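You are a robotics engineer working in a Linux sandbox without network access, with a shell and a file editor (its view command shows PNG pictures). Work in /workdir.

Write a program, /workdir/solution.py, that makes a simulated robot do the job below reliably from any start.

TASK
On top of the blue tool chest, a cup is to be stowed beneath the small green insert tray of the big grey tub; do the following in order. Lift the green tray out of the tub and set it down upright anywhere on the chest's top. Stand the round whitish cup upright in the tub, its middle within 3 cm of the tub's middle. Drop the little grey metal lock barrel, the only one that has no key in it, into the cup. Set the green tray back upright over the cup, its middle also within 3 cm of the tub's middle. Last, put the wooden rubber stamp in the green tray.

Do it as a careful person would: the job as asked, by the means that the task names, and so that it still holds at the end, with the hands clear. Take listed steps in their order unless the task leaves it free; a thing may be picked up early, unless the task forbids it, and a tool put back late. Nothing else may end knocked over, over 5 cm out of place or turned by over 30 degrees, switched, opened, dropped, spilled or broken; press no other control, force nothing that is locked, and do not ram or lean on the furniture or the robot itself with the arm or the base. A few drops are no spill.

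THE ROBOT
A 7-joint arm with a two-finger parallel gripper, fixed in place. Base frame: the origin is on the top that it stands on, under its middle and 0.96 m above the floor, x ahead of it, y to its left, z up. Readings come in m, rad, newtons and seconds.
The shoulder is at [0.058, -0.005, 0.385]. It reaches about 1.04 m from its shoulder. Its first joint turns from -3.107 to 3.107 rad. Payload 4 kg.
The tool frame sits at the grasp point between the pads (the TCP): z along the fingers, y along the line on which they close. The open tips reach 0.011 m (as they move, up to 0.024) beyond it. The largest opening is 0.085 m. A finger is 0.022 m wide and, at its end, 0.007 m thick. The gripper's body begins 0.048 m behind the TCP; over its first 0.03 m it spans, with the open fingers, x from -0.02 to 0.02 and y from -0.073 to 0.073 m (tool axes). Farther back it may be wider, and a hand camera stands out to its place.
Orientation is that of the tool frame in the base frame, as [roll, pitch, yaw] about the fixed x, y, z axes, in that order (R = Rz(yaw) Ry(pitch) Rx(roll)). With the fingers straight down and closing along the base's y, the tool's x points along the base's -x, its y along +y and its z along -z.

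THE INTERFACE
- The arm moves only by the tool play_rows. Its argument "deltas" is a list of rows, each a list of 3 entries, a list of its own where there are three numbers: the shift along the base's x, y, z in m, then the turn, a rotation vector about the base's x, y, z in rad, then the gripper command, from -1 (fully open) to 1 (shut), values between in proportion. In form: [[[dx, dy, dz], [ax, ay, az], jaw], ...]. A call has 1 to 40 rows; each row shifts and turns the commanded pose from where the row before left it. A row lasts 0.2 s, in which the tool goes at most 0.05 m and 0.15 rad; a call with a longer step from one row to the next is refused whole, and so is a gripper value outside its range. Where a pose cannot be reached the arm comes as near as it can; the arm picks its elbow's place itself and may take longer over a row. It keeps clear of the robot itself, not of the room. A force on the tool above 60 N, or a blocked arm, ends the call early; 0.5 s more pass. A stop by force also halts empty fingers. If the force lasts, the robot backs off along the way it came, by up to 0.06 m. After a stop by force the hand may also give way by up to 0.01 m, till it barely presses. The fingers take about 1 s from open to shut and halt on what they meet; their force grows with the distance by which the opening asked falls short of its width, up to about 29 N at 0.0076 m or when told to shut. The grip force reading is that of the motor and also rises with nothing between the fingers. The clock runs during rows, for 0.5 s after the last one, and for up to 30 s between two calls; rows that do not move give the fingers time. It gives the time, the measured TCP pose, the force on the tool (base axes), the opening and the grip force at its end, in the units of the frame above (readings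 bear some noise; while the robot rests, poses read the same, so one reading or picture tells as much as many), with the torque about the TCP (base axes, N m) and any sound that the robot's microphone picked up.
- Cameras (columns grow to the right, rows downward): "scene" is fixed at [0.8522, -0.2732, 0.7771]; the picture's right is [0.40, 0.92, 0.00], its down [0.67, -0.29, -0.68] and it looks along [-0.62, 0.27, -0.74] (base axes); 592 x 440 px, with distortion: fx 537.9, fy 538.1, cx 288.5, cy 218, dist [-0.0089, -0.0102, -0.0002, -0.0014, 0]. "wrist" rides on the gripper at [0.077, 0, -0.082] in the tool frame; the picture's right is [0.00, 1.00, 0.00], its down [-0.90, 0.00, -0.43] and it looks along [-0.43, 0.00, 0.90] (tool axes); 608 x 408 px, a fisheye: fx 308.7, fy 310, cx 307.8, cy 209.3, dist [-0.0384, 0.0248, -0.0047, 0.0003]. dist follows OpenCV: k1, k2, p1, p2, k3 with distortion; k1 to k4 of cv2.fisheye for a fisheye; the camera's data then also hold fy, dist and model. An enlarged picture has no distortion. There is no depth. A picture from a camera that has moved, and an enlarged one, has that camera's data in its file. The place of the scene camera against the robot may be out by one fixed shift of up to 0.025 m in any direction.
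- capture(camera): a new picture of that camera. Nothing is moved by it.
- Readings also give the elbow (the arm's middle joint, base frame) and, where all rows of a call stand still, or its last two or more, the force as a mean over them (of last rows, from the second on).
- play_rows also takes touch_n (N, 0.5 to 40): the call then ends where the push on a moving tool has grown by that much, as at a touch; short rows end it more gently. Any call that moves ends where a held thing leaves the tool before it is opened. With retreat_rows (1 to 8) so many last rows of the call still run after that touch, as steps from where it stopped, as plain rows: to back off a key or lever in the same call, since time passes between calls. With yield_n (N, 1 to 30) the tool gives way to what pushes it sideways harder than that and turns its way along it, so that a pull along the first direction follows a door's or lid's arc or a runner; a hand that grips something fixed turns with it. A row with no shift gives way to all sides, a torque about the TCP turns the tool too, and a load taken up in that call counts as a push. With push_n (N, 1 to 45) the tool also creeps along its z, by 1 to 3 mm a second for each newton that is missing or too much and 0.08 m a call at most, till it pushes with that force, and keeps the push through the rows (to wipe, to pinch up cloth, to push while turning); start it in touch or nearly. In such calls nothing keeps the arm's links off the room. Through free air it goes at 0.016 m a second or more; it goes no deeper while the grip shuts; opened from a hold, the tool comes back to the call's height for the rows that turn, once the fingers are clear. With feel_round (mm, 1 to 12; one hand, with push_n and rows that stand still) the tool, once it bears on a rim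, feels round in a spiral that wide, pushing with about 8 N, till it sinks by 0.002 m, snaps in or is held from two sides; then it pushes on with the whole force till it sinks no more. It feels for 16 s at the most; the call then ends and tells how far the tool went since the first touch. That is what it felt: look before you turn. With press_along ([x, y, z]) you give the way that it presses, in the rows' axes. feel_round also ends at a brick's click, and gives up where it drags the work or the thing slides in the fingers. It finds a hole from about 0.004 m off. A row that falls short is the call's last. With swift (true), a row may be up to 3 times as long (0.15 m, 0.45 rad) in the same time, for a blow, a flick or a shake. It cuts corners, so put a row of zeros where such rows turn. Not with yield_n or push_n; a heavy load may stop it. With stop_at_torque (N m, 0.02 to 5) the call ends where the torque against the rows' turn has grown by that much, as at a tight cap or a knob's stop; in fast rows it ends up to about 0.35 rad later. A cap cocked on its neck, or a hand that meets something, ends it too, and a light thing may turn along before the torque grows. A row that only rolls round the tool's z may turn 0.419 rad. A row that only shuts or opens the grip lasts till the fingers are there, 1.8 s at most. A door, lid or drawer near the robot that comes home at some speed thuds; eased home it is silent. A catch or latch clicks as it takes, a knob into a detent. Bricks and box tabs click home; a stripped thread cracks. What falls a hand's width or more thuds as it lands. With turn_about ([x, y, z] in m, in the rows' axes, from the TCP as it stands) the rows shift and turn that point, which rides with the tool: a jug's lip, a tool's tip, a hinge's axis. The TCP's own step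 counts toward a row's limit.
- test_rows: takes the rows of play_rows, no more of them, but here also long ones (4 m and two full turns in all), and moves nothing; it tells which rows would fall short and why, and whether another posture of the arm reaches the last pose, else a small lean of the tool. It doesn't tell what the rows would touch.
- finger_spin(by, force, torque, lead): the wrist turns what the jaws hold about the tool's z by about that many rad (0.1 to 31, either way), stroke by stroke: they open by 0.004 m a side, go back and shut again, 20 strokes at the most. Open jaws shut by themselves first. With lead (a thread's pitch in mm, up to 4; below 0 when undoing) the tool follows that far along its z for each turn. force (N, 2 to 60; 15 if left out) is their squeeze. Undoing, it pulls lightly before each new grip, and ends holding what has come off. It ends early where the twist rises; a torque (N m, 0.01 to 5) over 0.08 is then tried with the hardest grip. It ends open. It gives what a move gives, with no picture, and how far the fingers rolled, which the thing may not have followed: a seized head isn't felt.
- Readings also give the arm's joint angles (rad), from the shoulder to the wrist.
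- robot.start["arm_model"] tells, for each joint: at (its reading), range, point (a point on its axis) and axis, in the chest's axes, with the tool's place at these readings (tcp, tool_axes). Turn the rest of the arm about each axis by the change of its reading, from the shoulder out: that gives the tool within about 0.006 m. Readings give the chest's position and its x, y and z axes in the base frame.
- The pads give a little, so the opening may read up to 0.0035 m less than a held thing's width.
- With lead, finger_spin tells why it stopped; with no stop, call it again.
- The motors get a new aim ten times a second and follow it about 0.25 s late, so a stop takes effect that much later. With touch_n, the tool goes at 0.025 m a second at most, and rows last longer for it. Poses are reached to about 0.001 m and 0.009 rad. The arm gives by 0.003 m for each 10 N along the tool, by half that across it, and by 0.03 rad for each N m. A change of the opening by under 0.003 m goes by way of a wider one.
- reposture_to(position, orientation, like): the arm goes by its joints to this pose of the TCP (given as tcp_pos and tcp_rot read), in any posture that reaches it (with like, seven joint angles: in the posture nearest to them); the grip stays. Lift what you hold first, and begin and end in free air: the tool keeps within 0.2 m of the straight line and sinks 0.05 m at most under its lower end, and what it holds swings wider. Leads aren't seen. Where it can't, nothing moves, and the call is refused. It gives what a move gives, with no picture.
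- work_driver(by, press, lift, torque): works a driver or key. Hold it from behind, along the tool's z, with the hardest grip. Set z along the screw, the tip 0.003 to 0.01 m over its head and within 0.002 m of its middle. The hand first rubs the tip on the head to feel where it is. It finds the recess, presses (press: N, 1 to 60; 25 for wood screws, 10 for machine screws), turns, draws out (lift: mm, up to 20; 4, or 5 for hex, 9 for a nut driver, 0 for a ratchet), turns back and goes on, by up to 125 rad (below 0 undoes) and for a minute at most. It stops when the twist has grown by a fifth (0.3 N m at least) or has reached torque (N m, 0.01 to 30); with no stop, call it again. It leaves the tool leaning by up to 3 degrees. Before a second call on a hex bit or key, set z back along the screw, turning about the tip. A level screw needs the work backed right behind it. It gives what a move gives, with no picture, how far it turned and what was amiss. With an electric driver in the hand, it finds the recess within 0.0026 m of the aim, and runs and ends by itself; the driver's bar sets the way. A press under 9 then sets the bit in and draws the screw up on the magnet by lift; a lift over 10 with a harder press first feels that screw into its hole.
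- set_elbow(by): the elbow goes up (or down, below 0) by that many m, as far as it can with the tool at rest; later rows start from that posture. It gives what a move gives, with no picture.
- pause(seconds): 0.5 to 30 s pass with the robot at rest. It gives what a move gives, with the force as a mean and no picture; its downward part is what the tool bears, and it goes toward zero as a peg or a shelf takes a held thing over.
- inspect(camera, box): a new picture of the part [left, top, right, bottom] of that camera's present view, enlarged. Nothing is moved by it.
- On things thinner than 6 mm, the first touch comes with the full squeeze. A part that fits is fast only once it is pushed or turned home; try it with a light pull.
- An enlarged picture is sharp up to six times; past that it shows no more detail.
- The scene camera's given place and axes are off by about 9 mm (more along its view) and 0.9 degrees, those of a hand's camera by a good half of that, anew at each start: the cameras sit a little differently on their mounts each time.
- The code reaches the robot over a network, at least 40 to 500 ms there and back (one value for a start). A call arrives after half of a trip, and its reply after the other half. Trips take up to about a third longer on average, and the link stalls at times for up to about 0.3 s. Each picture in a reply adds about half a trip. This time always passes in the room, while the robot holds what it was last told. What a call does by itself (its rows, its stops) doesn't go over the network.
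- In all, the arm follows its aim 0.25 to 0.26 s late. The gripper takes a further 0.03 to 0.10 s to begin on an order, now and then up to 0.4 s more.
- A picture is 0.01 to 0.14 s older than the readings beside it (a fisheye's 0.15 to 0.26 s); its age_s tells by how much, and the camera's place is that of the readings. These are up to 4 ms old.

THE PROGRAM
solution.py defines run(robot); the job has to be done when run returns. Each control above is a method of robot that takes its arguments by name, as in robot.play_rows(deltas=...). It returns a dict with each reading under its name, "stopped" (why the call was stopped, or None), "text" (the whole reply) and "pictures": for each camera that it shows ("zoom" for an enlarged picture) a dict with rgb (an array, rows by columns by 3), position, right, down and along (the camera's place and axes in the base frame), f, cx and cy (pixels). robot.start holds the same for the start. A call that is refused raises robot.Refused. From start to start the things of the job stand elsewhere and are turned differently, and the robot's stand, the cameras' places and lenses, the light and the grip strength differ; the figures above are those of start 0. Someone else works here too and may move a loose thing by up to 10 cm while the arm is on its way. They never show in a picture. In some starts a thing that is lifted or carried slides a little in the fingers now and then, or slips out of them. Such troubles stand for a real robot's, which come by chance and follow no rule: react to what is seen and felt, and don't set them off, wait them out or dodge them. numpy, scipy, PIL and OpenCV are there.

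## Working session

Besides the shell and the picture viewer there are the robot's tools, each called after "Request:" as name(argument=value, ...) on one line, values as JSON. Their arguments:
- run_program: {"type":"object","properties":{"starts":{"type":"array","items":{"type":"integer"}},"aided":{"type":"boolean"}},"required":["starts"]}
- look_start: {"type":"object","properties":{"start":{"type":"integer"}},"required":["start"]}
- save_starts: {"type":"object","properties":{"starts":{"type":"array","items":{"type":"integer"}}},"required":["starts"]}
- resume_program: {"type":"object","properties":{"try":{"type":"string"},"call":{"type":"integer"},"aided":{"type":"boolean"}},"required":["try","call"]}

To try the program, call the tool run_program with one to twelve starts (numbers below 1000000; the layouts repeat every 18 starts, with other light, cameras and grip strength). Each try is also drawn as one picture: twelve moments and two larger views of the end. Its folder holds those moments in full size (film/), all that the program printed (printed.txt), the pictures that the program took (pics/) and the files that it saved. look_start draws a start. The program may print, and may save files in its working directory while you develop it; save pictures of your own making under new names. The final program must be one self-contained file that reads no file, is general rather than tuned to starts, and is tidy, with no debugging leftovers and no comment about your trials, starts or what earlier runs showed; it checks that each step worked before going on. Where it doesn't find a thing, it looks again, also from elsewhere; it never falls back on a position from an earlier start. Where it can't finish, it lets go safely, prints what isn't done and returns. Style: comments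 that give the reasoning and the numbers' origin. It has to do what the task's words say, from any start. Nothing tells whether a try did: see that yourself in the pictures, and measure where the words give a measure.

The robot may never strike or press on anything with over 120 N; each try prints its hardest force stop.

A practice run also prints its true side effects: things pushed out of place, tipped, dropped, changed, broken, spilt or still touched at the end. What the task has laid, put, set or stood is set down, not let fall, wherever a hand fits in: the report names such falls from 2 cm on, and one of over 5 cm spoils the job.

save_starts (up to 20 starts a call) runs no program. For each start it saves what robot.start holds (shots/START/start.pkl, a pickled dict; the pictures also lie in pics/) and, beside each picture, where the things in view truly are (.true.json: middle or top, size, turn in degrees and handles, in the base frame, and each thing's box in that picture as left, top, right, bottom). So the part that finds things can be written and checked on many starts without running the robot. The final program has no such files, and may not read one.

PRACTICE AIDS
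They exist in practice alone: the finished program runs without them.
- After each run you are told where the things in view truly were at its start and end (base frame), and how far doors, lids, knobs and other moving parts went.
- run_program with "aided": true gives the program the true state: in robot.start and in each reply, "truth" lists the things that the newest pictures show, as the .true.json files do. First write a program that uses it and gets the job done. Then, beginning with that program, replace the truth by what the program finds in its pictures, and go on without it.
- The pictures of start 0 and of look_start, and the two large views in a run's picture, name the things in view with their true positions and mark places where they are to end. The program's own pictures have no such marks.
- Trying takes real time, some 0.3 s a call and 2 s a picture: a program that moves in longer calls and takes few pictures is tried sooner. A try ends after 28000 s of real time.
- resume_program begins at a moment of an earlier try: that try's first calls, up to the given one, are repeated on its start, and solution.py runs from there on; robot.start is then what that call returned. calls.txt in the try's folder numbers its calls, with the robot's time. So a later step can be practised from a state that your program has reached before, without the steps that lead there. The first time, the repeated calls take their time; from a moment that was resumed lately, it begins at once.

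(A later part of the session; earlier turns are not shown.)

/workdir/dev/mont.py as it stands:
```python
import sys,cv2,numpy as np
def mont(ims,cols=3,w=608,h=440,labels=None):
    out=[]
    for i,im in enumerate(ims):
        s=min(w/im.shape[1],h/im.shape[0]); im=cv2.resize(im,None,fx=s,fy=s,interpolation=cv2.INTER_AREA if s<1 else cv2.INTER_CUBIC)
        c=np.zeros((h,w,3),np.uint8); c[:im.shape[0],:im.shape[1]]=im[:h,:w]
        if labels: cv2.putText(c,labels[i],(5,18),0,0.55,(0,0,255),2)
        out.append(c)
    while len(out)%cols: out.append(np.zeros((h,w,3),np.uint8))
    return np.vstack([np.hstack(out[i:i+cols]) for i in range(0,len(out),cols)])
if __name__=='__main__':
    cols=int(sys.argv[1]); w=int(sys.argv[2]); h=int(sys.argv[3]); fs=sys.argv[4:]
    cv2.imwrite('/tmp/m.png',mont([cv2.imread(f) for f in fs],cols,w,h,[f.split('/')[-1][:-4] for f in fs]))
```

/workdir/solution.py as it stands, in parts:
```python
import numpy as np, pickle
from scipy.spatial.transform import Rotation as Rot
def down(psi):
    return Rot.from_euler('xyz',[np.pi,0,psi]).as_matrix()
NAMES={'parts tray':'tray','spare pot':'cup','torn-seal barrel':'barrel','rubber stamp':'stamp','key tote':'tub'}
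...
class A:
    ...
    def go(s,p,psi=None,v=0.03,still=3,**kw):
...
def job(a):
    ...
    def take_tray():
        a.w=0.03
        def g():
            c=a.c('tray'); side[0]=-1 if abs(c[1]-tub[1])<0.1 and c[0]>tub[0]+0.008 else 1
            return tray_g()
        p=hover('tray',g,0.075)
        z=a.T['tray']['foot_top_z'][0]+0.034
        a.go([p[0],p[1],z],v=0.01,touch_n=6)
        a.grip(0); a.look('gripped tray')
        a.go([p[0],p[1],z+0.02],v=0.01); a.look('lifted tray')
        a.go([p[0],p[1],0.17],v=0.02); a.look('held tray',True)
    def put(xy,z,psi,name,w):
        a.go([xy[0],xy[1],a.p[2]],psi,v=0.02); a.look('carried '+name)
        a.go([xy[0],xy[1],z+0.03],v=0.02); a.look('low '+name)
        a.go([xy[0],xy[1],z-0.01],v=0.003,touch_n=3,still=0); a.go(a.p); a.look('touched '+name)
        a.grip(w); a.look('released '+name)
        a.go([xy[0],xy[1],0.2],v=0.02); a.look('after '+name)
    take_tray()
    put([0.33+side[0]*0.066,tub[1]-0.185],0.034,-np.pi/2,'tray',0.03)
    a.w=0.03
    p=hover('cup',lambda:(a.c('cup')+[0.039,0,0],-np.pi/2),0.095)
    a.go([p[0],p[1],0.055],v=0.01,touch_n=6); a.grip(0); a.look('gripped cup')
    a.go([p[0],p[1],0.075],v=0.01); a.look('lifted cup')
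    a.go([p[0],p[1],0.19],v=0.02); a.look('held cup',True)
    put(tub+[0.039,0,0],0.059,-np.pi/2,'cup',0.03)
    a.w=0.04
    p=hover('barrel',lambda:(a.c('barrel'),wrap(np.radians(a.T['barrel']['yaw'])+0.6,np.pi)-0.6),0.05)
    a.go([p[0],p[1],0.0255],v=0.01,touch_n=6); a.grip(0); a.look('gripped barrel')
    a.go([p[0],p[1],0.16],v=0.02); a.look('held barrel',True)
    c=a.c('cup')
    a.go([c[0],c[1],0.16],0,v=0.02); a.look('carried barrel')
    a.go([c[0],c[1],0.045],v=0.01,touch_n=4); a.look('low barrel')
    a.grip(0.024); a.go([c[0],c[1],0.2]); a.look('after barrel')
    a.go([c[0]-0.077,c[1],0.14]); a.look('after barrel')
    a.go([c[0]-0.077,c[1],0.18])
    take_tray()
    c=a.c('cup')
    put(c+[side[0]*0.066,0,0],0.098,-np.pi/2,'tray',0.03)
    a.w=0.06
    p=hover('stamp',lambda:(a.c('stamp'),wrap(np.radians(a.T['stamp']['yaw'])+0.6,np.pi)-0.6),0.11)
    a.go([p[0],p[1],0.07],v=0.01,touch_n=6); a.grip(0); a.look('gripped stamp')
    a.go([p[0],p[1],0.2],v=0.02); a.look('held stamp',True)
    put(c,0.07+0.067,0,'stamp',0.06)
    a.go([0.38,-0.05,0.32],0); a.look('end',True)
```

```bash
cd /workdir; grep -v STOP runs/005_start1/printed.txt | cut -c6-120 | sed -n 4,44p; python3 - <<'EOF'
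import pickle,sys,cv2
sys.path.insert(0,'dev')
from mont import mont
L=pickle.load(open('runs/005_start1/log.pkl','rb'))
want=['near tray','held tray','touched tray','near cup','held cup','after cup','near barrel','held barrel','after barrel','held stamp','after stamp','end']
ims=[];lab=[]
for w in want:
    e=[e for e in L if e['tag']==w][-1]
    ims.append(e['pic']['rgb'][:,:,::-1].copy()); lab.append(w)
cv2.imwrite('/tmp/m.png',mont(ims,3,608,408,lab))
EOF
```

```text
hover tray tray:[0.395, 0.06, 0.022],180.0,0 | tcp [0.4601, 0.0593, 0.1582] w 0.0305 0.0
near tray tray:[0.395, 0.06, 0.022],180.0,0 | tcp [0.4598, 0.0594, 0.0748] w 0.0305 0.1
gripped tray tray:[0.394, 0.06, 0.022],-180.0,1 | tcp [0.4609, 0.0601, 0.0397] w 0.0047 27.9
lifted tray tray:[0.396, 0.06, 0.033],-180.0,7 | tcp [0.4625, 0.0602, 0.0576] w 0.0028 26.2
held tray tray:[0.395, 0.06, 0.145],-180.0,7 | tcp [0.4611, 0.0602, 0.1694] w 0.0028 26.0
carried tray tray:[0.33, -0.125, 0.146],180.0,7 | tcp [0.3959, -0.1252, 0.1702] w 0.0028 25.9
low tray tray:[0.331, -0.124, 0.04],180.0,7 | tcp [0.3967, -0.1243, 0.0638] w 0.0028 26.2
touched tray tray:[0.33, -0.125, 0.024],180.0,6 | tcp [0.3964, -0.1248, 0.0474] w 0.0028 26.2
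released tray tray:[0.329, -0.125, 0.018],-180.0,0 | tcp [0.3965, -0.1248, 0.0468] w 0.0298 0.1
after tray tray:[0.329, -0.125, 0.018],-180.0,0 | tcp [0.3954, -0.1251, 0.2] w 0.0298 0.1
hover cup cup:[0.48, -0.11, 0.03],180.0,0 | tcp [0.5199, -0.1101, 0.1577] w 0.0298 0.1
near cup cup:[0.452, -0.098, 0.03],-180.0,0 | tcp [0.5182, -0.1107, 0.0916] w 0.0298 0.0
hover cup cup:[0.452, -0.098, 0.03],-180.0,0 | tcp [0.4917, -0.0979, 0.1577] w 0.0298 0.0
near cup cup:[0.452, -0.098, 0.03],-180.0,0 | tcp [0.4904, -0.0966, 0.0932] w 0.0298 0.1
gripped cup cup:[0.452, -0.098, 0.03],-180.0,0 | tcp [0.4903, -0.098, 0.0547] w 0.0055 28.8
lifted cup cup:[0.452, -0.097, 0.03],-180.0,0 | tcp [0.4902, -0.0974, 0.0738] w 0.0055 28.7
held cup cup:[0.451, -0.098, 0.147],-180.0,0 | tcp [0.4891, -0.0981, 0.1905] w 0.0055 28.5
carried cup cup:[0.395, 0.062, 0.144],-180.0,0 | tcp [0.4339, 0.0625, 0.188] w 0.0055 29.0
low cup cup:[0.396, 0.061, 0.045],-180.0,0 | tcp [0.4338, 0.0611, 0.0886] w 0.0055 28.8
touched cup cup:[0.396, 0.061, 0.034],-180.0,0 | tcp [0.4344, 0.061, 0.0778] w 0.0055 29.0
released cup cup:[0.396, 0.061, 0.034],-180.0,0 | tcp [0.4344, 0.061, 0.0778] w 0.0297 0.1
after cup cup:[0.396, 0.061, 0.034],-180.0,0 | tcp [0.4309, 0.0596, 0.2015] w 0.0297 0.0
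hover barrel barrel:[0.267, -0.221, 0.006],177.0,88 | tcp [0.2641, -0.2231, 0.1614] w 0.0401 0.0
near barrel barrel:[0.267, -0.221, 0.006],177.0,88 | tcp [0.2651, -0.2218, 0.0508] w 0.0401 0.0
gripped barrel barrel:[0.267, -0.223, 0.007],179.0,88 | tcp [0.2646, -0.2226, 0.0247] w 0.0136 30.7
held barrel barrel:[0.269, -0.221, 0.141],179.0,88 | tcp [0.2664, -0.2207, 0.1589] w 0.0136 30.9
carried barrel barrel:[0.396, 0.061, 0.142],-180.0,88 | tcp [0.3939, 0.0605, 0.1598] w 0.0136 30.7
low barrel barrel:[0.397, 0.06, 0.025],-180.0,88 | tcp [0.3949, 0.0594, 0.0437] w 0.0136 30.6
after barrel barrel:[0.395, 0.058, 0.014],-177.0,88 | tcp [0.3946, 0.0596, 0.2009] w 0.0243 0.1
after barrel barrel:[0.395, 0.058, 0.014],-177.0,88 | tcp [0.3188, 0.0599, 0.1409] w 0.0243 0.0
hover tray tray:[0.329, -0.125, 0.018],-180.0,0 | tcp [0.3932, -0.1243, 0.1605] w 0.0309 0.1
near tray tray:[0.329, -0.125, 0.018],-180.0,0 | tcp [0.3924, -0.123, 0.0734] w 0.0309 0.2
gripped tray tray:[0.326, -0.125, 0.018],-180.0,1 | tcp [0.3929, -0.1245, 0.0351] w 0.0043 27.9
lifted tray tray:[0.328, -0.126, 0.031],-180.0,7 | tcp [0.3937, -0.1261, 0.0543] w 0.0027 26.2
held tray tray:[0.329, -0.127, 0.146],-180.0,7 | tcp [0.395, -0.1261, 0.1699] w 0.0027 26.2
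carried tray tray:[0.392, 0.057, 0.14],-180.0,7 | tcp [0.4583, 0.0578, 0.1692] w 0.0027 25.9
low tray tray:[0.394, 0.059, 0.1],-180.0,7 | tcp [0.4599, 0.0591, 0.1291] w 0.0027 26.6
touched tray tray:[0.394, 0.058, 0.085],-180.0,5 | tcp [0.46, 0.0587, 0.1127] w 0.0028 26.4
released tray tray:[0.394, 0.058, 0.082],-180.0,0 | tcp [0.4601, 0.0587, 0.1119] w 0.0302 0.1
after tray tray:[0.394, 0.058, 0.082],-180.0,0 | tcp [0.4612, 0.058, 0.2003] w 0.0302 0.0
hover stamp stamp:[0.465, -0.201, 0.039],73.0,0 | tcp [0.4656, -0.2031, 0.1609] w 0.06 0.1
```

View /tmp/m.png

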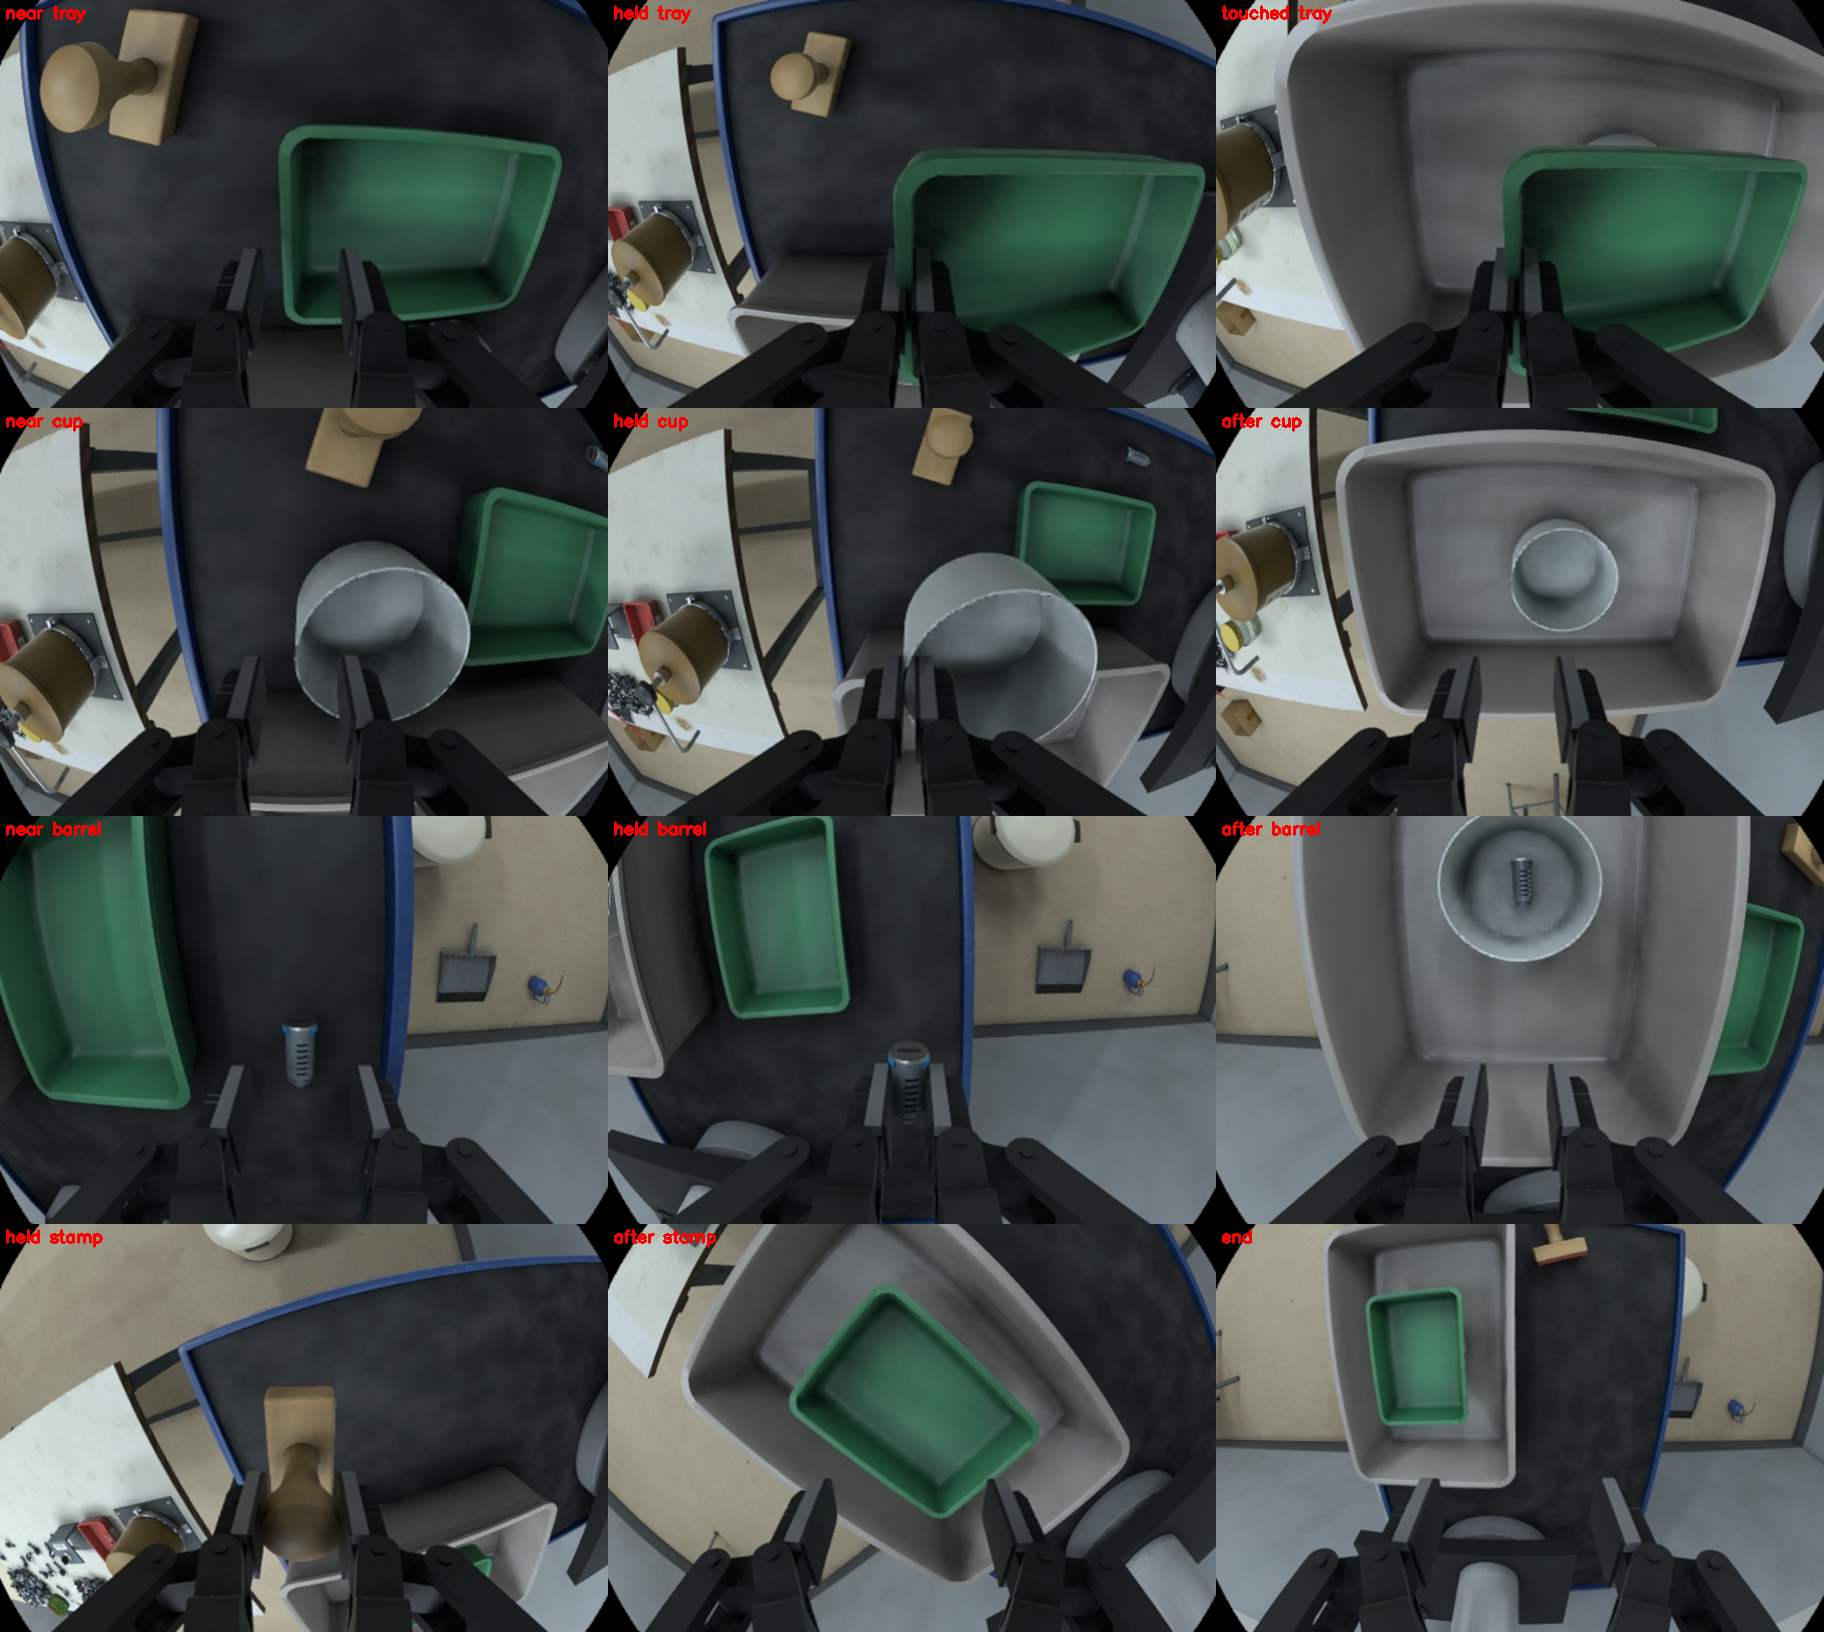

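```bash
cd /workdir; python3 - <<'EOF'
s=open('solution.py').read()
s=s.replace("a.go([p[0],p[1],0.055]","a.go([p[0],p[1],0.048]").replace("[0.039,0,0],0.059","[0.039,0,0],0.057").replace("a.go([p[0],p[1],0.075],v=0.01)","a.go([p[0],p[1],0.068],v=0.01)")
s=s.replace("a.go([p[0],p[1],0.07],v=0.01","a.go([p[0],p[1],0.057],v=0.01").replace("put(c,0.07+0.067","put(c,0.06+0.067")
s=s.replace("t_z=","t_z=").replace("['foot_top_z'][0]+0.034","['foot_top_z'][0]+0.031")
s=s.replace("a.go([xy[0],xy[1],z+0.03],v=0.02)","a.go([xy[0],xy[1],z+0.04],v=0.02)")
s=s.replace("import numpy as np, pickle","import numpy as np, pickle\nF=open('log.txt','w')\ndef print(*a): F.write(' '.join(map(str,a))+'\\n'); F.flush()")
open('solution.py','w').write(s)
EOF
```

```text
(no output)
```

Request:
run_program(starts=[1,2,4,6,7,8,9,10,11,12,13,14], aided=true)

```text
start 1: the program ran to its end; ended at 183 s after 125 calls; force stops 0; side effects: none; picture: runs/006_start1/film.png
truly, at the start (base frame, m): parts tray middle [0.395, 0.06, 0.022], turned 180.0 degrees; tool chest top top [0.23, -0.04, 0.0], turned 180.0 degrees; spare pot middle [0.48, -0.11, 0.03], turned 180.0 degrees; key tote top [0.395, 0.06, 0.004], turned -90.0 degrees; torn-seal barrel middle [0.267, -0.221, 0.006], turned 177.0 degrees; rubber stamp middle [0.465, -0.201, 0.039], turned 73.0 degrees; key tote middle [0.395, 0.06, 0.05], turned -90.0 degrees
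truly, at the end (base frame, m): parts tray middle [0.491, -0.106, 0.078], turned -180.0 degrees; tool chest top top [0.23, -0.04, 0.0], turned 180.0 degrees; spare pot middle [0.49, -0.104, 0.03], turned 177.0 degrees; key tote top [0.395, 0.06, 0.004], turned -90.0 degrees; rubber stamp middle [0.492, -0.104, 0.103], turned -179.0 degrees; key tote middle [0.395, 0.06, 0.05], turned -90.0 degrees; top tool chest drawer middle [0.23, 0.059, -0.088], slid to 0.0 (shut 0.0, open 0.375)
truly, parts that move: top tool chest drawer slides from 0 (shut) to 375 (open) mm: 0 at the start, 0 to 0 on the way, 0 at the end; second tool chest drawer slides from 0 (shut) to 375 (open) mm: 0 at the start, 0 to 0 on the way, 0 at the end; third tool chest drawer slides from 0 (shut) to 375 (open) mm: 0 at the start, 0 to 0 on the way, 0 at the end; grease pump slides from 0 (shut) to 22 (open) mm: -0 at the start, -0 to -0 on the way, -0 at the end

start 2: the program ran to its end; ended at 195 s after 125 calls; force stops 0; side effects: none; picture: runs/006_start2/film.png
truly, at the start (base frame, m): parts tray middle [0.395, 0.06, 0.022], turned 180.0 degrees; tool chest top top [0.23, -0.04, 0.0], turned 180.0 degrees; spare pot middle [0.48, -0.11, 0.03], turned 180.0 degrees; key tote top [0.395, 0.06, 0.004], turned -90.0 degrees; torn-seal barrel middle [0.267, -0.221, 0.006], turned 177.0 degrees; rubber stamp middle [0.522, -0.207, 0.039], turned -106.0 degrees; key tote middle [0.395, 0.06, 0.05], turned -90.0 degrees; top tool chest drawer middle [0.23, 0.059, -0.088], slid to 0.0 (shut 0.0, open 0.375)
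truly, at the end (base frame, m): parts tray middle [0.397, 0.063, 0.082], turned -180.0 degrees; tool chest top top [0.23, -0.04, 0.0], turned 180.0 degrees; spare pot middle [0.395, 0.06, 0.034], turned -179.0 degrees; rubber stamp middle [0.396, 0.058, 0.107], turned 0.0 degrees; key tote middle [0.395, 0.06, 0.05], turned -90.0 degrees; top tool chest drawer middle [0.23, 0.059, -0.088], slid to 0.0 (shut 0.0, open 0.375)
truly, parts that move: top tool chest drawer slides from 0 (shut) to 375 (open) mm: 0 at the start, 0 to 0 on the way, 0 at the end; grease pump slides from 0 (shut) to 22 (open) mm: -0 at the start, -0 to -0 on the way, -0 at the end

start 4: the program ran to its end; ended at 204 s after 125 calls; force stops 0; side effects: none; picture: runs/006_start4/film.png
truly, at the start (base frame, m): parts tray middle [0.395, 0.06, 0.022], turned 180.0 degrees; tool chest top top [0.23, -0.04, 0.0], turned 180.0 degrees; spare pot middle [0.48, -0.11, 0.03], turned 180.0 degrees; key tote top [0.395, 0.06, 0.004], turned -90.0 degrees; torn-seal barrel middle [0.267, -0.221, 0.006], turned 177.0 degrees; rubber stamp middle [0.471, -0.216, 0.039], turned -161.0 degrees; key tote middle [0.395, 0.06, 0.05], turned -90.0 degrees
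truly, at the end (base frame, m): parts tray middle [0.397, 0.061, 0.082], turned -180.0 degrees; tool chest top top [0.23, -0.04, 0.0], turned 180.0 degrees; spare pot middle [0.397, 0.06, 0.034], turned 180.0 degrees; rubber stamp middle [0.397, 0.058, 0.107], turned 174.0 degrees; key tote middle [0.395, 0.06, 0.05], turned -90.0 degrees; top tool chest drawer middle [0.23, 0.059, -0.088], slid to 0.0 (shut 0.0, open 0.375)
truly, parts that move: top tool chest drawer slides from 0 (shut) to 375 (open) mm: 0 at the start, 0 to 0 on the way, 0 at the end; grease pump slides from 0 (shut) to 22 (open) mm: -0 at the start, -0 to -0 on the way, -0 at the end

start 6: the program ran to its end; ended at 207 s after 130 calls; force stops 0; side effects: none; picture: runs/006_start6/film.png
truly, at the start (base frame, m): parts tray middle [0.395, 0.11, 0.022], turned 180.0 degrees; tool chest top top [0.23, 0.01, 0.0], turned 180.0 degrees; spare pot middle [0.48, -0.06, 0.03], turned 180.0 degrees; key tote top [0.395, 0.11, 0.004], turned -90.0 degrees; torn-seal barrel middle [0.267, -0.171, 0.006], turned 177.0 degrees; rubber stamp middle [0.465, -0.174, 0.039], turned 128.0 degrees; key tote middle [0.395, 0.11, 0.05], turned -90.0 degrees
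truly, at the end (base frame, m): parts tray middle [0.397, 0.109, 0.082], turned -179.0 degrees; tool chest top top [0.23, 0.01, 0.0], turned 180.0 degrees; spare pot middle [0.395, 0.11, 0.034], turned 179.0 degrees; rubber stamp middle [0.398, 0.11, 0.107], turned -180.0 degrees; key tote middle [0.395, 0.11, 0.05], turned -90.0 degrees
truly, parts that move: top tool chest drawer slides from 0 (shut) to 375 (open) mm: 0 at the start, 0 to 0 on the way, 0 at the end; second tool chest drawer slides from 0 (shut) to 375 (open) mm: 0 at the start, 0 to 0 on the way, 0 at the end; third tool chest drawer slides from 0 (shut) to 375 (open) mm: 0 at the start, 0 to 0 on the way, 0 at the end; grease pump slides from 0 (shut) to 22 (open) mm: -0 at the start, -0 to -0 on the way, -0 at the end; fourth tool chest drawer slides from 0 (shut) to 375 (open) mm: 0 at the start, 0 to 0 on the way, 0 at the end

start 7: the program ran to its end; ended at 183 s after 130 calls; force stops 0; side effects: none; picture: runs/006_start7/film.png
truly, at the start (base frame, m): parts tray middle [0.395, 0.06, 0.022], turned 180.0 degrees; tool chest top top [0.23, -0.04, 0.0], turned 180.0 degrees; spare pot middle [0.48, -0.11, 0.03], turned 180.0 degrees; key tote top [0.395, 0.06, 0.004], turned -90.0 degrees; torn-seal barrel middle [0.267, -0.221, 0.006], turned 177.0 degrees; rubber stamp middle [0.513, -0.202, 0.039], turned 59.0 degrees; key tote middle [0.395, 0.06, 0.05], turned -90.0 degrees
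truly, at the end (base frame, m): parts tray middle [0.395, 0.061, 0.082], turned 180.0 degrees; tool chest top top [0.23, -0.04, 0.0], turned 180.0 degrees; spare pot middle [0.394, 0.061, 0.034], turned 179.0 degrees; rubber stamp middle [0.395, 0.06, 0.107], turned 180.0 degrees; key tote middle [0.395, 0.06, 0.05], turned -90.0 degrees; top tool chest drawer middle [0.23, 0.059, -0.088], slid to 0.0 (shut 0.0, open 0.375)
truly, parts that move: top tool chest drawer slides from 0 (shut) to 375 (open) mm: 0 at the start, 0 to 0 on the way, 0 at the end; grease pump slides from 0 (shut) to 22 (open) mm: -0 at the start, -0 to -0 on the way, -0 at the end

start 8: the program ran to its end; ended at 200 s after 125 calls; force stops 0; side effects: none; picture: runs/006_start8/film.png
truly, at the start (base frame, m): parts tray middle [0.395, 0.01, 0.022], turned 180.0 degrees; tool chest top top [0.23, -0.09, 0.0], turned 180.0 degrees; spare pot middle [0.48, -0.16, 0.03], turned 180.0 degrees; key tote top [0.395, 0.01, 0.004], turned -90.0 degrees; torn-seal barrel middle [0.267, -0.271, 0.006], turned 177.0 degrees; rubber stamp middle [0.53, -0.26, 0.039], turned -60.0 degrees
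truly, at the end (base frame, m): parts tray middle [0.394, 0.011, 0.082], turned 180.0 degrees; tool chest top top [0.23, -0.09, 0.0], turned 180.0 degrees; spare pot middle [0.393, 0.01, 0.034], turned 179.0 degrees; rubber stamp middle [0.397, 0.01, 0.107], turned -1.0 degrees; key tote middle [0.395, 0.01, 0.05], turned -90.0 degrees; top tool chest drawer middle [0.23, 0.009, -0.088], slid to 0.0 (shut 0.0, open 0.375)
truly, parts that move: top tool chest drawer slides from 0 (shut) to 375 (open) mm: 0 at the start, 0 to 0 on the way, 0 at the end; grease pump slides from 0 (shut) to 22 (open) mm: -0 at the start, -0 to -0 on the way, -0 at the end

start 9: the program ran to its end; ended at 176 s after 125 calls; force stops 0; side effects: none; picture: runs/006_start9/film.png
truly, at the start (base frame, m): parts tray middle [0.395, 0.06, 0.022], turned 180.0 degrees; tool chest top top [0.23, -0.04, 0.0], turned 180.0 degrees; spare pot middle [0.48, -0.11, 0.03], turned 180.0 degrees; key tote top [0.395, 0.06, 0.004], turned -90.0 degrees; torn-seal barrel middle [0.267, -0.221, 0.006], turned 177.0 degrees; rubber stamp middle [0.476, -0.198, 0.039], turned 102.0 degrees; key tote middle [0.395, 0.06, 0.05], turned -90.0 degrees
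truly, at the end (base frame, m): parts tray middle [0.396, 0.061, 0.082], turned 179.0 degrees; spare pot middle [0.394, 0.06, 0.034], turned -180.0 degrees; rubber stamp middle [0.393, 0.059, 0.107], turned -180.0 degrees; key tote middle [0.395, 0.06, 0.05], turned -90.0 degrees; top tool chest drawer middle [0.23, 0.059, -0.088], slid to 0.0 (shut 0.0, open 0.375)
truly, parts that move: top tool chest drawer slides from 0 (shut) to 375 (open) mm: 0 at the start, 0 to 0 on the way, 0 at the end; grease pump slides from 0 (shut) to 22 (open) mm: -0 at the start, -0 to -0 on the way, -0 at the end

start 10: the program ran to its end; ended at 218 s after 130 calls; force stops 0; side effects: none; picture: runs/006_start10/film.png
truly, at the start (base frame, m): parts tray middle [0.395, 0.01, 0.022], turned 180.0 degrees; tool chest top top [0.23, -0.09, 0.0], turned 180.0 degrees; spare pot middle [0.492, -0.159, 0.03], turned 97.0 degrees; key tote top [0.395, 0.01, 0.004], turned -90.0 degrees; torn-seal barrel middle [0.267, -0.271, 0.006], turned 177.0 degrees; rubber stamp middle [0.5, -0.26, 0.039], turned 180.0 degrees; key tote middle [0.395, 0.01, 0.05], turned -90.0 degrees
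truly, at the end (base frame, m): parts tray middle [0.396, 0.013, 0.082], turned -180.0 degrees; tool chest top top [0.23, -0.09, 0.0], turned 180.0 degrees; spare pot middle [0.396, 0.012, 0.034], turned 94.0 degrees; rubber stamp middle [0.397, 0.011, 0.107], turned 180.0 degrees; key tote middle [0.395, 0.01, 0.05], turned -90.0 degrees; top tool chest drawer middle [0.23, 0.009, -0.088], slid to 0.0 (shut 0.0, open 0.375)
truly, parts that move: top tool chest drawer slides from 0 (shut) to 375 (open) mm: 0 at the start, 0 to 0 on the way, 0 at the end; grease pump slides from 0 (shut) to 22 (open) mm: -0 at the start, -0 to -0 on the way, -0 at the end

start 11: the program ran to its end; ended at 221 s after 130 calls; force stops 0; side effects: none; picture: runs/006_start11/film.png
truly, at the start (base frame, m): parts tray middle [0.395, 0.11, 0.022], turned 180.0 degrees; tool chest top top [0.23, 0.01, 0.0], turned 180.0 degrees; spare pot middle [0.507, -0.058, 0.03], turned 32.0 degrees; key tote top [0.395, 0.11, 0.004], turned -90.0 degrees; torn-seal barrel middle [0.267, -0.171, 0.006], turned 177.0 degrees; rubber stamp middle [0.481, -0.17, 0.039], turned 57.0 degrees
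truly, at the end (base frame, m): parts tray middle [0.395, 0.11, 0.082], turned -180.0 degrees; tool chest top top [0.23, 0.01, 0.0], turned 180.0 degrees; spare pot middle [0.396, 0.111, 0.034], turned 31.0 degrees; rubber stamp middle [0.399, 0.112, 0.107], turned 179.0 degrees; key tote middle [0.395, 0.11, 0.05], turned -90.0 degrees
truly, parts that move: top tool chest drawer slides from 0 (shut) to 375 (open) mm: 0 at the start, 0 to 0 on the way, 0 at the end; second tool chest drawer slides from 0 (shut) to 375 (open) mm: 0 at the start, 0 to 0 on the way, 0 at the end; third tool chest drawer slides from 0 (shut) to 375 (open) mm: 0 at the start, 0 to 0 on the way, 0 at the end; grease pump slides from 0 (shut) to 22 (open) mm: -0 at the start, -0 to -0 on the way, -0 at the end; fourth tool chest drawer slides from 0 (shut) to 375 (open) mm: 0 at the start, 0 to 0 on the way, 0 at the end

start 12: the program ran to its end; ended at 224 s after 125 calls; force stops 0; side effects: none; picture: runs/006_start12/film.png
truly, at the start (base frame, m): parts tray middle [0.395, 0.06, 0.022], turned 180.0 degrees; tool chest top top [0.23, -0.04, 0.0], turned 180.0 degrees; spare pot middle [0.52, -0.124, 0.03], turned 95.0 degrees; key tote top [0.395, 0.06, 0.004], turned -90.0 degrees; torn-seal barrel middle [0.267, -0.221, 0.006], turned 177.0 degrees; rubber stamp middle [0.428, -0.229, 0.039], turned -4.0 degrees
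truly, at the end (base frame, m): parts tray middle [0.396, 0.059, 0.082], turned 180.0 degrees; tool chest top top [0.23, -0.04, 0.0], turned 180.0 degrees; spare pot middle [0.395, 0.059, 0.034], turned 94.0 degrees; rubber stamp middle [0.396, 0.058, 0.107], turned 0.0 degrees; key tote middle [0.395, 0.06, 0.05], turned -90.0 degrees; top tool chest drawer middle [0.23, 0.059, -0.088], slid to 0.0 (shut 0.0, open 0.375)
truly, parts that move: top tool chest drawer slides from 0 (shut) to 375 (open) mm: 0 at the start, 0 to 0 on the way, 0 at the end; second tool chest drawer slides from 0 (shut) to 375 (open) mm: 0 at the start, 0 to 0 on the way, 0 at the end; third tool chest drawer slides from 0 (shut) to 375 (open) mm: 0 at the start, 0 to 0 on the way, 0 at the end; grease pump slides from 0 (shut) to 22 (open) mm: -0 at the start, -0 to -0 on the way, -0 at the end; fourth tool chest drawer slides from 0 (shut) to 375 (open) mm: 0 at the start, 0 to 0 on the way, 0 at the end

start 13: the program ran to its end; ended at 204 s after 125 calls; force stops 0; side effects: none; picture: runs/006_start13/film.png
truly, at the start (base frame, m): parts tray middle [0.395, 0.06, 0.022], turned 180.0 degrees; tool chest top top [0.23, -0.04, 0.0], turned 180.0 degrees; spare pot middle [0.5, -0.108, 0.03], turned 117.0 degrees; key tote top [0.395, 0.06, 0.004], turned -90.0 degrees; torn-seal barrel middle [0.267, -0.221, 0.006], turned 177.0 degrees; rubber stamp middle [0.42, -0.239, 0.039], turned 0.0 degrees; key tote middle [0.395, 0.06, 0.05], turned -90.0 degrees
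truly, at the end (base frame, m): parts tray middle [0.396, 0.059, 0.082], turned -180.0 degrees; tool chest top top [0.23, -0.04, 0.0], turned 180.0 degrees; spare pot middle [0.394, 0.061, 0.034], turned 119.0 degrees; rubber stamp middle [0.394, 0.064, 0.107], turned -5.0 degrees; key tote middle [0.395, 0.06, 0.05], turned -90.0 degrees; top tool chest drawer middle [0.23, 0.059, -0.088], slid to 0.0 (shut 0.0, open 0.375)
truly, parts that move: top tool chest drawer slides from 0 (shut) to 375 (open) mm: 0 at the start, 0 to 0 on the way, 0 at the end; grease pump slides from 0 (shut) to 22 (open) mm: -0 at the start, -0 to -0 on the way, -0 at the end

start 14: the program ran to its end; ended at 187 s after 125 calls; force stops 0; side effects: none; picture: runs/006_start14/film.png
truly, at the start (base frame, m): parts tray middle [0.395, 0.01, 0.022], turned 180.0 degrees; tool chest top top [0.23, -0.09, 0.0], turned 180.0 degrees; spare pot middle [0.48, -0.16, 0.03], turned 180.0 degrees; key tote top [0.395, 0.01, 0.004], turned -90.0 degrees; torn-seal barrel middle [0.267, -0.271, 0.006], turned 177.0 degrees; rubber stamp middle [0.521, -0.254, 0.039], turned -10.0 degrees; key tote middle [0.395, 0.01, 0.05], turned -90.0 degrees
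truly, at the end (base frame, m): parts tray middle [0.395, 0.011, 0.082], turned 180.0 degrees; spare pot middle [0.394, 0.01, 0.034], turned -180.0 degrees; rubber stamp middle [0.394, 0.009, 0.107], turned 0.0 degrees; key tote middle [0.395, 0.01, 0.05], turned -90.0 degrees; top tool chest drawer middle [0.23, 0.009, -0.088], slid to 0.0 (shut 0.0, open 0.375)
truly, parts that move: top tool chest drawer slides from 0 (shut) to 375 (open) mm: 0 at the start, 0 to 0 on the way, 0 at the end; second tool chest drawer slides from 0 (shut) to 375 (open) mm: 0 at the start, 0 to 0 on the way, 0 at the end; third tool chest drawer slides from 0 (shut) to 375 (open) mm: 0 at the start, 0 to 0 on the way, 0 at the end; grease pump slides from 0 (shut) to 22 (open) mm: -0 at the start, -0 to -0 on the way, -0 at the end; fourth tool chest drawer slides from 0 (shut) to 375 (open) mm: 0 at the start, 0 to 0 on the way, 0 at the end
```

```bash
cd /workdir; cat > dev/slides.py <<'EOF'
import pickle,sys,glob,numpy as np
N={'tray':'parts tray','cup':'spare pot','barrel':'torn-seal barrel','stamp':'rubber stamp'}
for d in sorted(glob.glob(sys.argv[1])):
    L=pickle.load(open(d+'/log.pkl','rb')); out=[]; hov=None
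    for e in L:
        w=e['tag'].split()
        if len(w)<2: continue
        t=[t for t in e['truth'] if t['name']==N[w[1]]]
        if not t: continue
        t=t[0]; c=np.array(t['centre']); p=np.array(e['last']['tcp_pos'])
        if w[0]=='hover': hov=(c,t['yaw'])
        if w[0]=='near' and np.linalg.norm(c-hov[0])>0.003: out.append(f"MOVED {w[1]} {np.round(c-hov[0],3)} dyaw {t['yaw']-hov[1]}")
        if w[0]=='gripped': ref=(p-c)[2]; ref0=ref
        if w[0] in('lifted','held','carried','low'):
            s=(p-c)[2]-ref
            if s>(0.010 if w[1]=='tray' and ref==ref0 else 0.003): out.append(f"{e['tag']} +{s*1000:.0f}mm tilt{t['tilt']} w{e['last']['width']}")
            ref=(p-c)[2]
    print(d,L[0]['last']['gripper_force'],max(e['last']['gripper_force'] for e in L),out)
EOF
python3 dev/slides.py 'runs/00[56]_*'; grep -h "left the tool" runs/006*/log.txt | cut -c1-200; grep -v STOP runs/006_start1/log.txt | grep cup | cut -c1-130
```

```text
runs/005_start0 0.1 29.1 ['held tray +9mm tilt7 w0.0029']
runs/005_start1 0.1 30.9 ['MOVED cup [-0.028  0.012  0.   ] dyaw -360.0', 'lifted cup +19mm tilt0 w0.0055', 'carried tray +5mm tilt7 w0.0027', 'carried stamp +147mm tilt81 w0.0']
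runs/005_start3 0.0 43.1 ['carried tray +4mm tilt7 w0.0029']
runs/005_start5 0.0 20.9 []
runs/006_start1 0.1 31.3 ['held tray +4mm tilt7 w0.0028', 'held cup +137mm tilt0 w0.0']
runs/006_start10 0.0 39.1 ['MOVED tray [-0.079 -0.003  0.   ] dyaw 0.0']
runs/006_start11 0.0 38.0 ['MOVED cup [-0.006 -0.03   0.   ] dyaw 0.0']
runs/006_start12 0.1 29.6 []
runs/006_start13 0.1 45.2 []
runs/006_start14 0.1 29.1 []
runs/006_start2 0.0 45.0 ['carried tray +6mm tilt7 w0.0026']
runs/006_start4 0.0 38.4 []
runs/006_start6 0.0 22.5 ['MOVED cup [0.03  0.003 0.   ] dyaw 0.0']
runs/006_start7 0.1 33.3 ['MOVED tray [ 0.046 -0.027  0.   ] dyaw 0.0']
runs/006_start8 0.2 26.4 ['carried tray +4mm tilt7 w0.0027', 'carried tray +6mm tilt7 w0.0028']
runs/006_start9 0.2 41.6 []
STOP stopped in row 8: the held thing left the tool; the commanded pose is now the measured one {'time': 62.2, 'tcp_pos': [0.5201, -0.1099, 0.1832], 'tcp_rot': [3.142, 0.0, -1.571], 'contact_force': [
LOOK hover cup cup:[0.48, -0.11, 0.03],180.0,0 | tcp [0.5191, -0.1102, 0.1582] w 0.0298 0.1
LOOK near cup cup:[0.48, -0.11, 0.03],180.0,0 | tcp [0.5185, -0.1112, 0.0921] w 0.0298 0.0
LOOK gripped cup cup:[0.48, -0.109, 0.03],179.0,0 | tcp [0.5176, -0.109, 0.0465] w 0.0057 28.6
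LOOK lifted cup cup:[0.48, -0.109, 0.051],179.0,0 | tcp [0.5182, -0.1088, 0.0676] w 0.0057 28.5
LOOK held cup cup:[0.492, -0.104, 0.03],177.0,0 | tcp [0.5201, -0.1099, 0.1832] w 0.0 24.7
LOOK carried cup cup:[0.492, -0.104, 0.03],177.0,0 | tcp [0.4322, 0.06, 0.182] w 0.0 25.0
LOOK low cup cup:[0.492, -0.104, 0.03],177.0,0 | tcp [0.4341, 0.0585, 0.0945] w 0.0 24.8
LOOK touched cup cup:[0.492, -0.104, 0.03],177.0,0 | tcp [0.4335, 0.0609, 0.0463] w 0.0 25.1
LOOK released cup cup:[0.492, -0.104, 0.03],177.0,0 | tcp [0.4334, 0.0609, 0.0462] w 0.0299 0.2
LOOK after cup cup:[0.492, -0.104, 0.03],177.0,0 | tcp [0.434, 0.0616, 0.1981] w 0.0299 0.1
LOOK end tray:[0.491, -0.106, 0.078],-180.0,0 cup:[0.49, -0.104, 0.03],177.0,0 tub:[0.395, 0.06, 0.05],-90.0,0 barrel:[0.489, -0.1
```

```bash
cd /workdir; cp solution.py dev/aided_v1.py; cat > dev/geo.py <<'EOF'
import numpy as np, cv2
from scipy.spatial.transform import Rotation as Rot
def pose(p=(0,0,0),R=None):
    T=np.eye(4); T[:3,3]=p
    if R is not None: T[:3,:3]=R
    return T
def rot(v): return Rot.from_rotvec(v).as_matrix()
def apply(T,P): return P@T[:3,:3].T+T[:3,3]
def ring(z,a,b,r,n=96):
    t=(np.arange(32)//8*7+np.arange(32)%8)/28*2*np.pi
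    sx=np.repeat([1,-1,-1,1],8); sy=np.repeat([1,1,-1,-1],8)
    P=np.c_[sx*(a-r)+r*np.cos(t),sy*(b-r)+r*np.sin(t),np.full(32,z)]
    P=np.vstack([P,P[:1]]); s=np.r_[0,np.cumsum(np.linalg.norm(np.diff(P,axis=0),axis=1))]
    q=np.arange(n)/n*s[-1]
    return np.stack([np.interp(q,s,P[:,k]) for k in range(3)],1)
class View:
    def __init__(s,pic,mount=np.zeros(6)):
        s.pic=pic; s.rgb=pic['rgb']; s.mount(mount)
    def mount(s,m):
        R=np.c_[s.pic['right'],s.pic['down'],s.pic['along']]; u,_,v=np.linalg.svd(R); R=u@v
        s.p=s.pic['position']+R@m[:3]; s.R=R@rot(m[3:])
    def project(s,P):
        c=(P-s.p)@s.R; k=s.pic
        r=np.hypot(c[...,0],c[...,1])+1e-12
        if k.get('model')=='fisheye':
            t=np.arctan2(r,c[...,2]); d=k['dist']; t2=t*t
            g=t*(1+t2*(d[0]+t2*(d[1]+t2*(d[2]+t2*d[3]))))/r
        else: g=1/c[...,2]
        return np.stack([k['cx']+k['f']*g*c[...,0],k['cy']+k.get('fy',k['f'])*g*c[...,1]],-1)
def sample(im,uv):
    return cv2.remap(im,uv[...,0].astype('f4'),uv[...,1].astype('f4'),cv2.INTER_LINEAR,borderMode=cv2.BORDER_CONSTANT)
EOF
cat > dev/cal0.py <<'EOF'
# hand-eye and rim sizes from the logs, with the true poses
import sys,pickle,glob; sys.path.insert(0,'dev')
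from geo import *
from scipy.optimize import least_squares
def truth(e,n):
    t=[t for t in e['truth'] if t['name']==n]
    return t[0] if t else None
res={}
for d in sorted(glob.glob('runs/006_*')):
    L=pickle.load(open(d+'/log.pkl','rb'))
    t=truth(L[0],'key tote'); c=np.array(t.get('centre',t.get('top'))); c[2]=0
    E=[e for e in L if e['tag'] in('survey','after cup','after stamp','end')]+[L[3]]
    x=np.r_[np.zeros(6),0.15,0.1,0.02,0.144,0.094,0.014]
    def rings(x): return [ring(0.1,*x[6:9],200)+c,ring(0.1,*x[9:12],200)+c]
    for it,Lr in enumerate([14,10,6,4,3,3]):
        obs=[]
        for e in E:
            v=View(e['pic'],x[:6]); im=cv2.GaussianBlur(v.rgb.astype('f4'),(0,0),0.7)
            for k,P in enumerate(rings(x)):
                if k==1 and it<3: continue
                uv=v.project(P); tg=np.roll(uv,-1,0)-np.roll(uv,1,0); n=np.c_[tg[:,1],-tg[:,0]]/np.linalg.norm(tg,axis=1)[:,None]
                if np.mean(np.sum(n*(uv-uv.mean(0)),1))<0: n=-n
                s=np.arange(-Lr,Lr+.01,0.25); pr=sample(im,uv[:,None]+s[None,:,None]*n[:,None]).sum(2)
                g=np.gradient(pr,axis=1)*4*(-1 if k==0 else 1)
                j=g.argmax(1); ok=(g.max(1)>(25 if k==0 else 8))&(j>0)&(j<len(s)-1)&(uv[:,1]<250)&(uv[:,1]>Lr)&(np.hypot(*(uv-[308,209]).T)<290)
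                obs.append((e,k,ok,uv+s[j][:,None]*n,n))
        def f(x):
            R=rings(x); r=[np.sum((View(e['pic'],x[:6]).project(R[k])-q)*n,1)[ok] for e,k,ok,q,n in obs]
            return np.concatenate(r+[(x[6:]-[0.15,0.1,0.02,0.144,0.094,0.014])*np.array([1e5,1e5,100,100,100,100])*(1 if it>2 else 100)])
        o=least_squares(f,x,loss='cauchy',f_scale=Lr/6,x_scale=0.001); x=o.x
    print(d,np.round(x[:3]*1000,1),np.round(np.degrees(x[3:6]),2),np.round(x[6:]*1000,1),round(np.median(np.abs(o.fun)),2),len(o.fun))
    res[d]=x[:6]
pickle.dump(res,open('dev/mounts.pkl','wb'))
EOF
python3 dev/cal0.py
```

```text
runs/006_start1 [ 2.5 -0.2  4.6] [-0.45  0.44 -0.05] [150.  104.1  17.4 146.5  96.3  17.6] 0.25 1172
runs/006_start10 [-2.3  0.8 17.6] [-0.41 -0.25 -0.72] [150.  103.4  19.  146.5  95.8  18.1] 0.34 1319
runs/006_start11 [ 1.6  6.2 -4. ] [-0.1   0.12  0.06] [150.  104.   18.5 147.7  96.4  18.2] 0.27 1280
runs/006_start12 [-1.   2.1  8.5] [ 0.11  0.82 -0.91] [150.  103.9  19.4 144.   95.9  14.1] 0.27 1192
runs/006_start13 [-1.9 -5.6 -3.4] [-0.1   0.18  0.4 ] [150.  104.2  17.9 146.3  96.3  17.1] 0.28 1226
runs/006_start14 [ 3.7 -1.8 13.5] [-0.19 -0.19 -0.06] [154.6 104.2  24.7 146.9  96.4  17.5] 0.26 1423
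runs/006_start2 [ 2.1 -2.  -5.4] [ 0.1  -0.2  -0.06] [150.  104.2  19.3 146.8  96.5  17.4] 0.4 1343
runs/006_start4 [ 4.  -6.7 -2.7] [-0.55 -0.41  0.23] [150.  102.9  22.5 143.6  95.1  17.6] 0.49 1422
runs/006_start6 [0.5 2.3 2. ] [-0.48 -0.13 -0.45] [150.  103.5  18.6 146.5  95.9  18. ] 0.28 1313
runs/006_start7 [-1.1 -1.2  1.7] [-0.4   0.33 -0.34] [150.  103.5  19.3 145.8  95.7  18.1] 0.3 1311
runs/006_start8 [ 1.2 -3.3  9.4] [-0.82 -0.07  0.07] [150.  102.8  20.3 144.8  95.2  18.1] 0.33 1288
runs/006_start9 [-2.2 -3.7 -1.4] [0.13 0.16 0.56] [152.3 103.5  24.6 144.9  95.9  17.9] 0.29 1481
```

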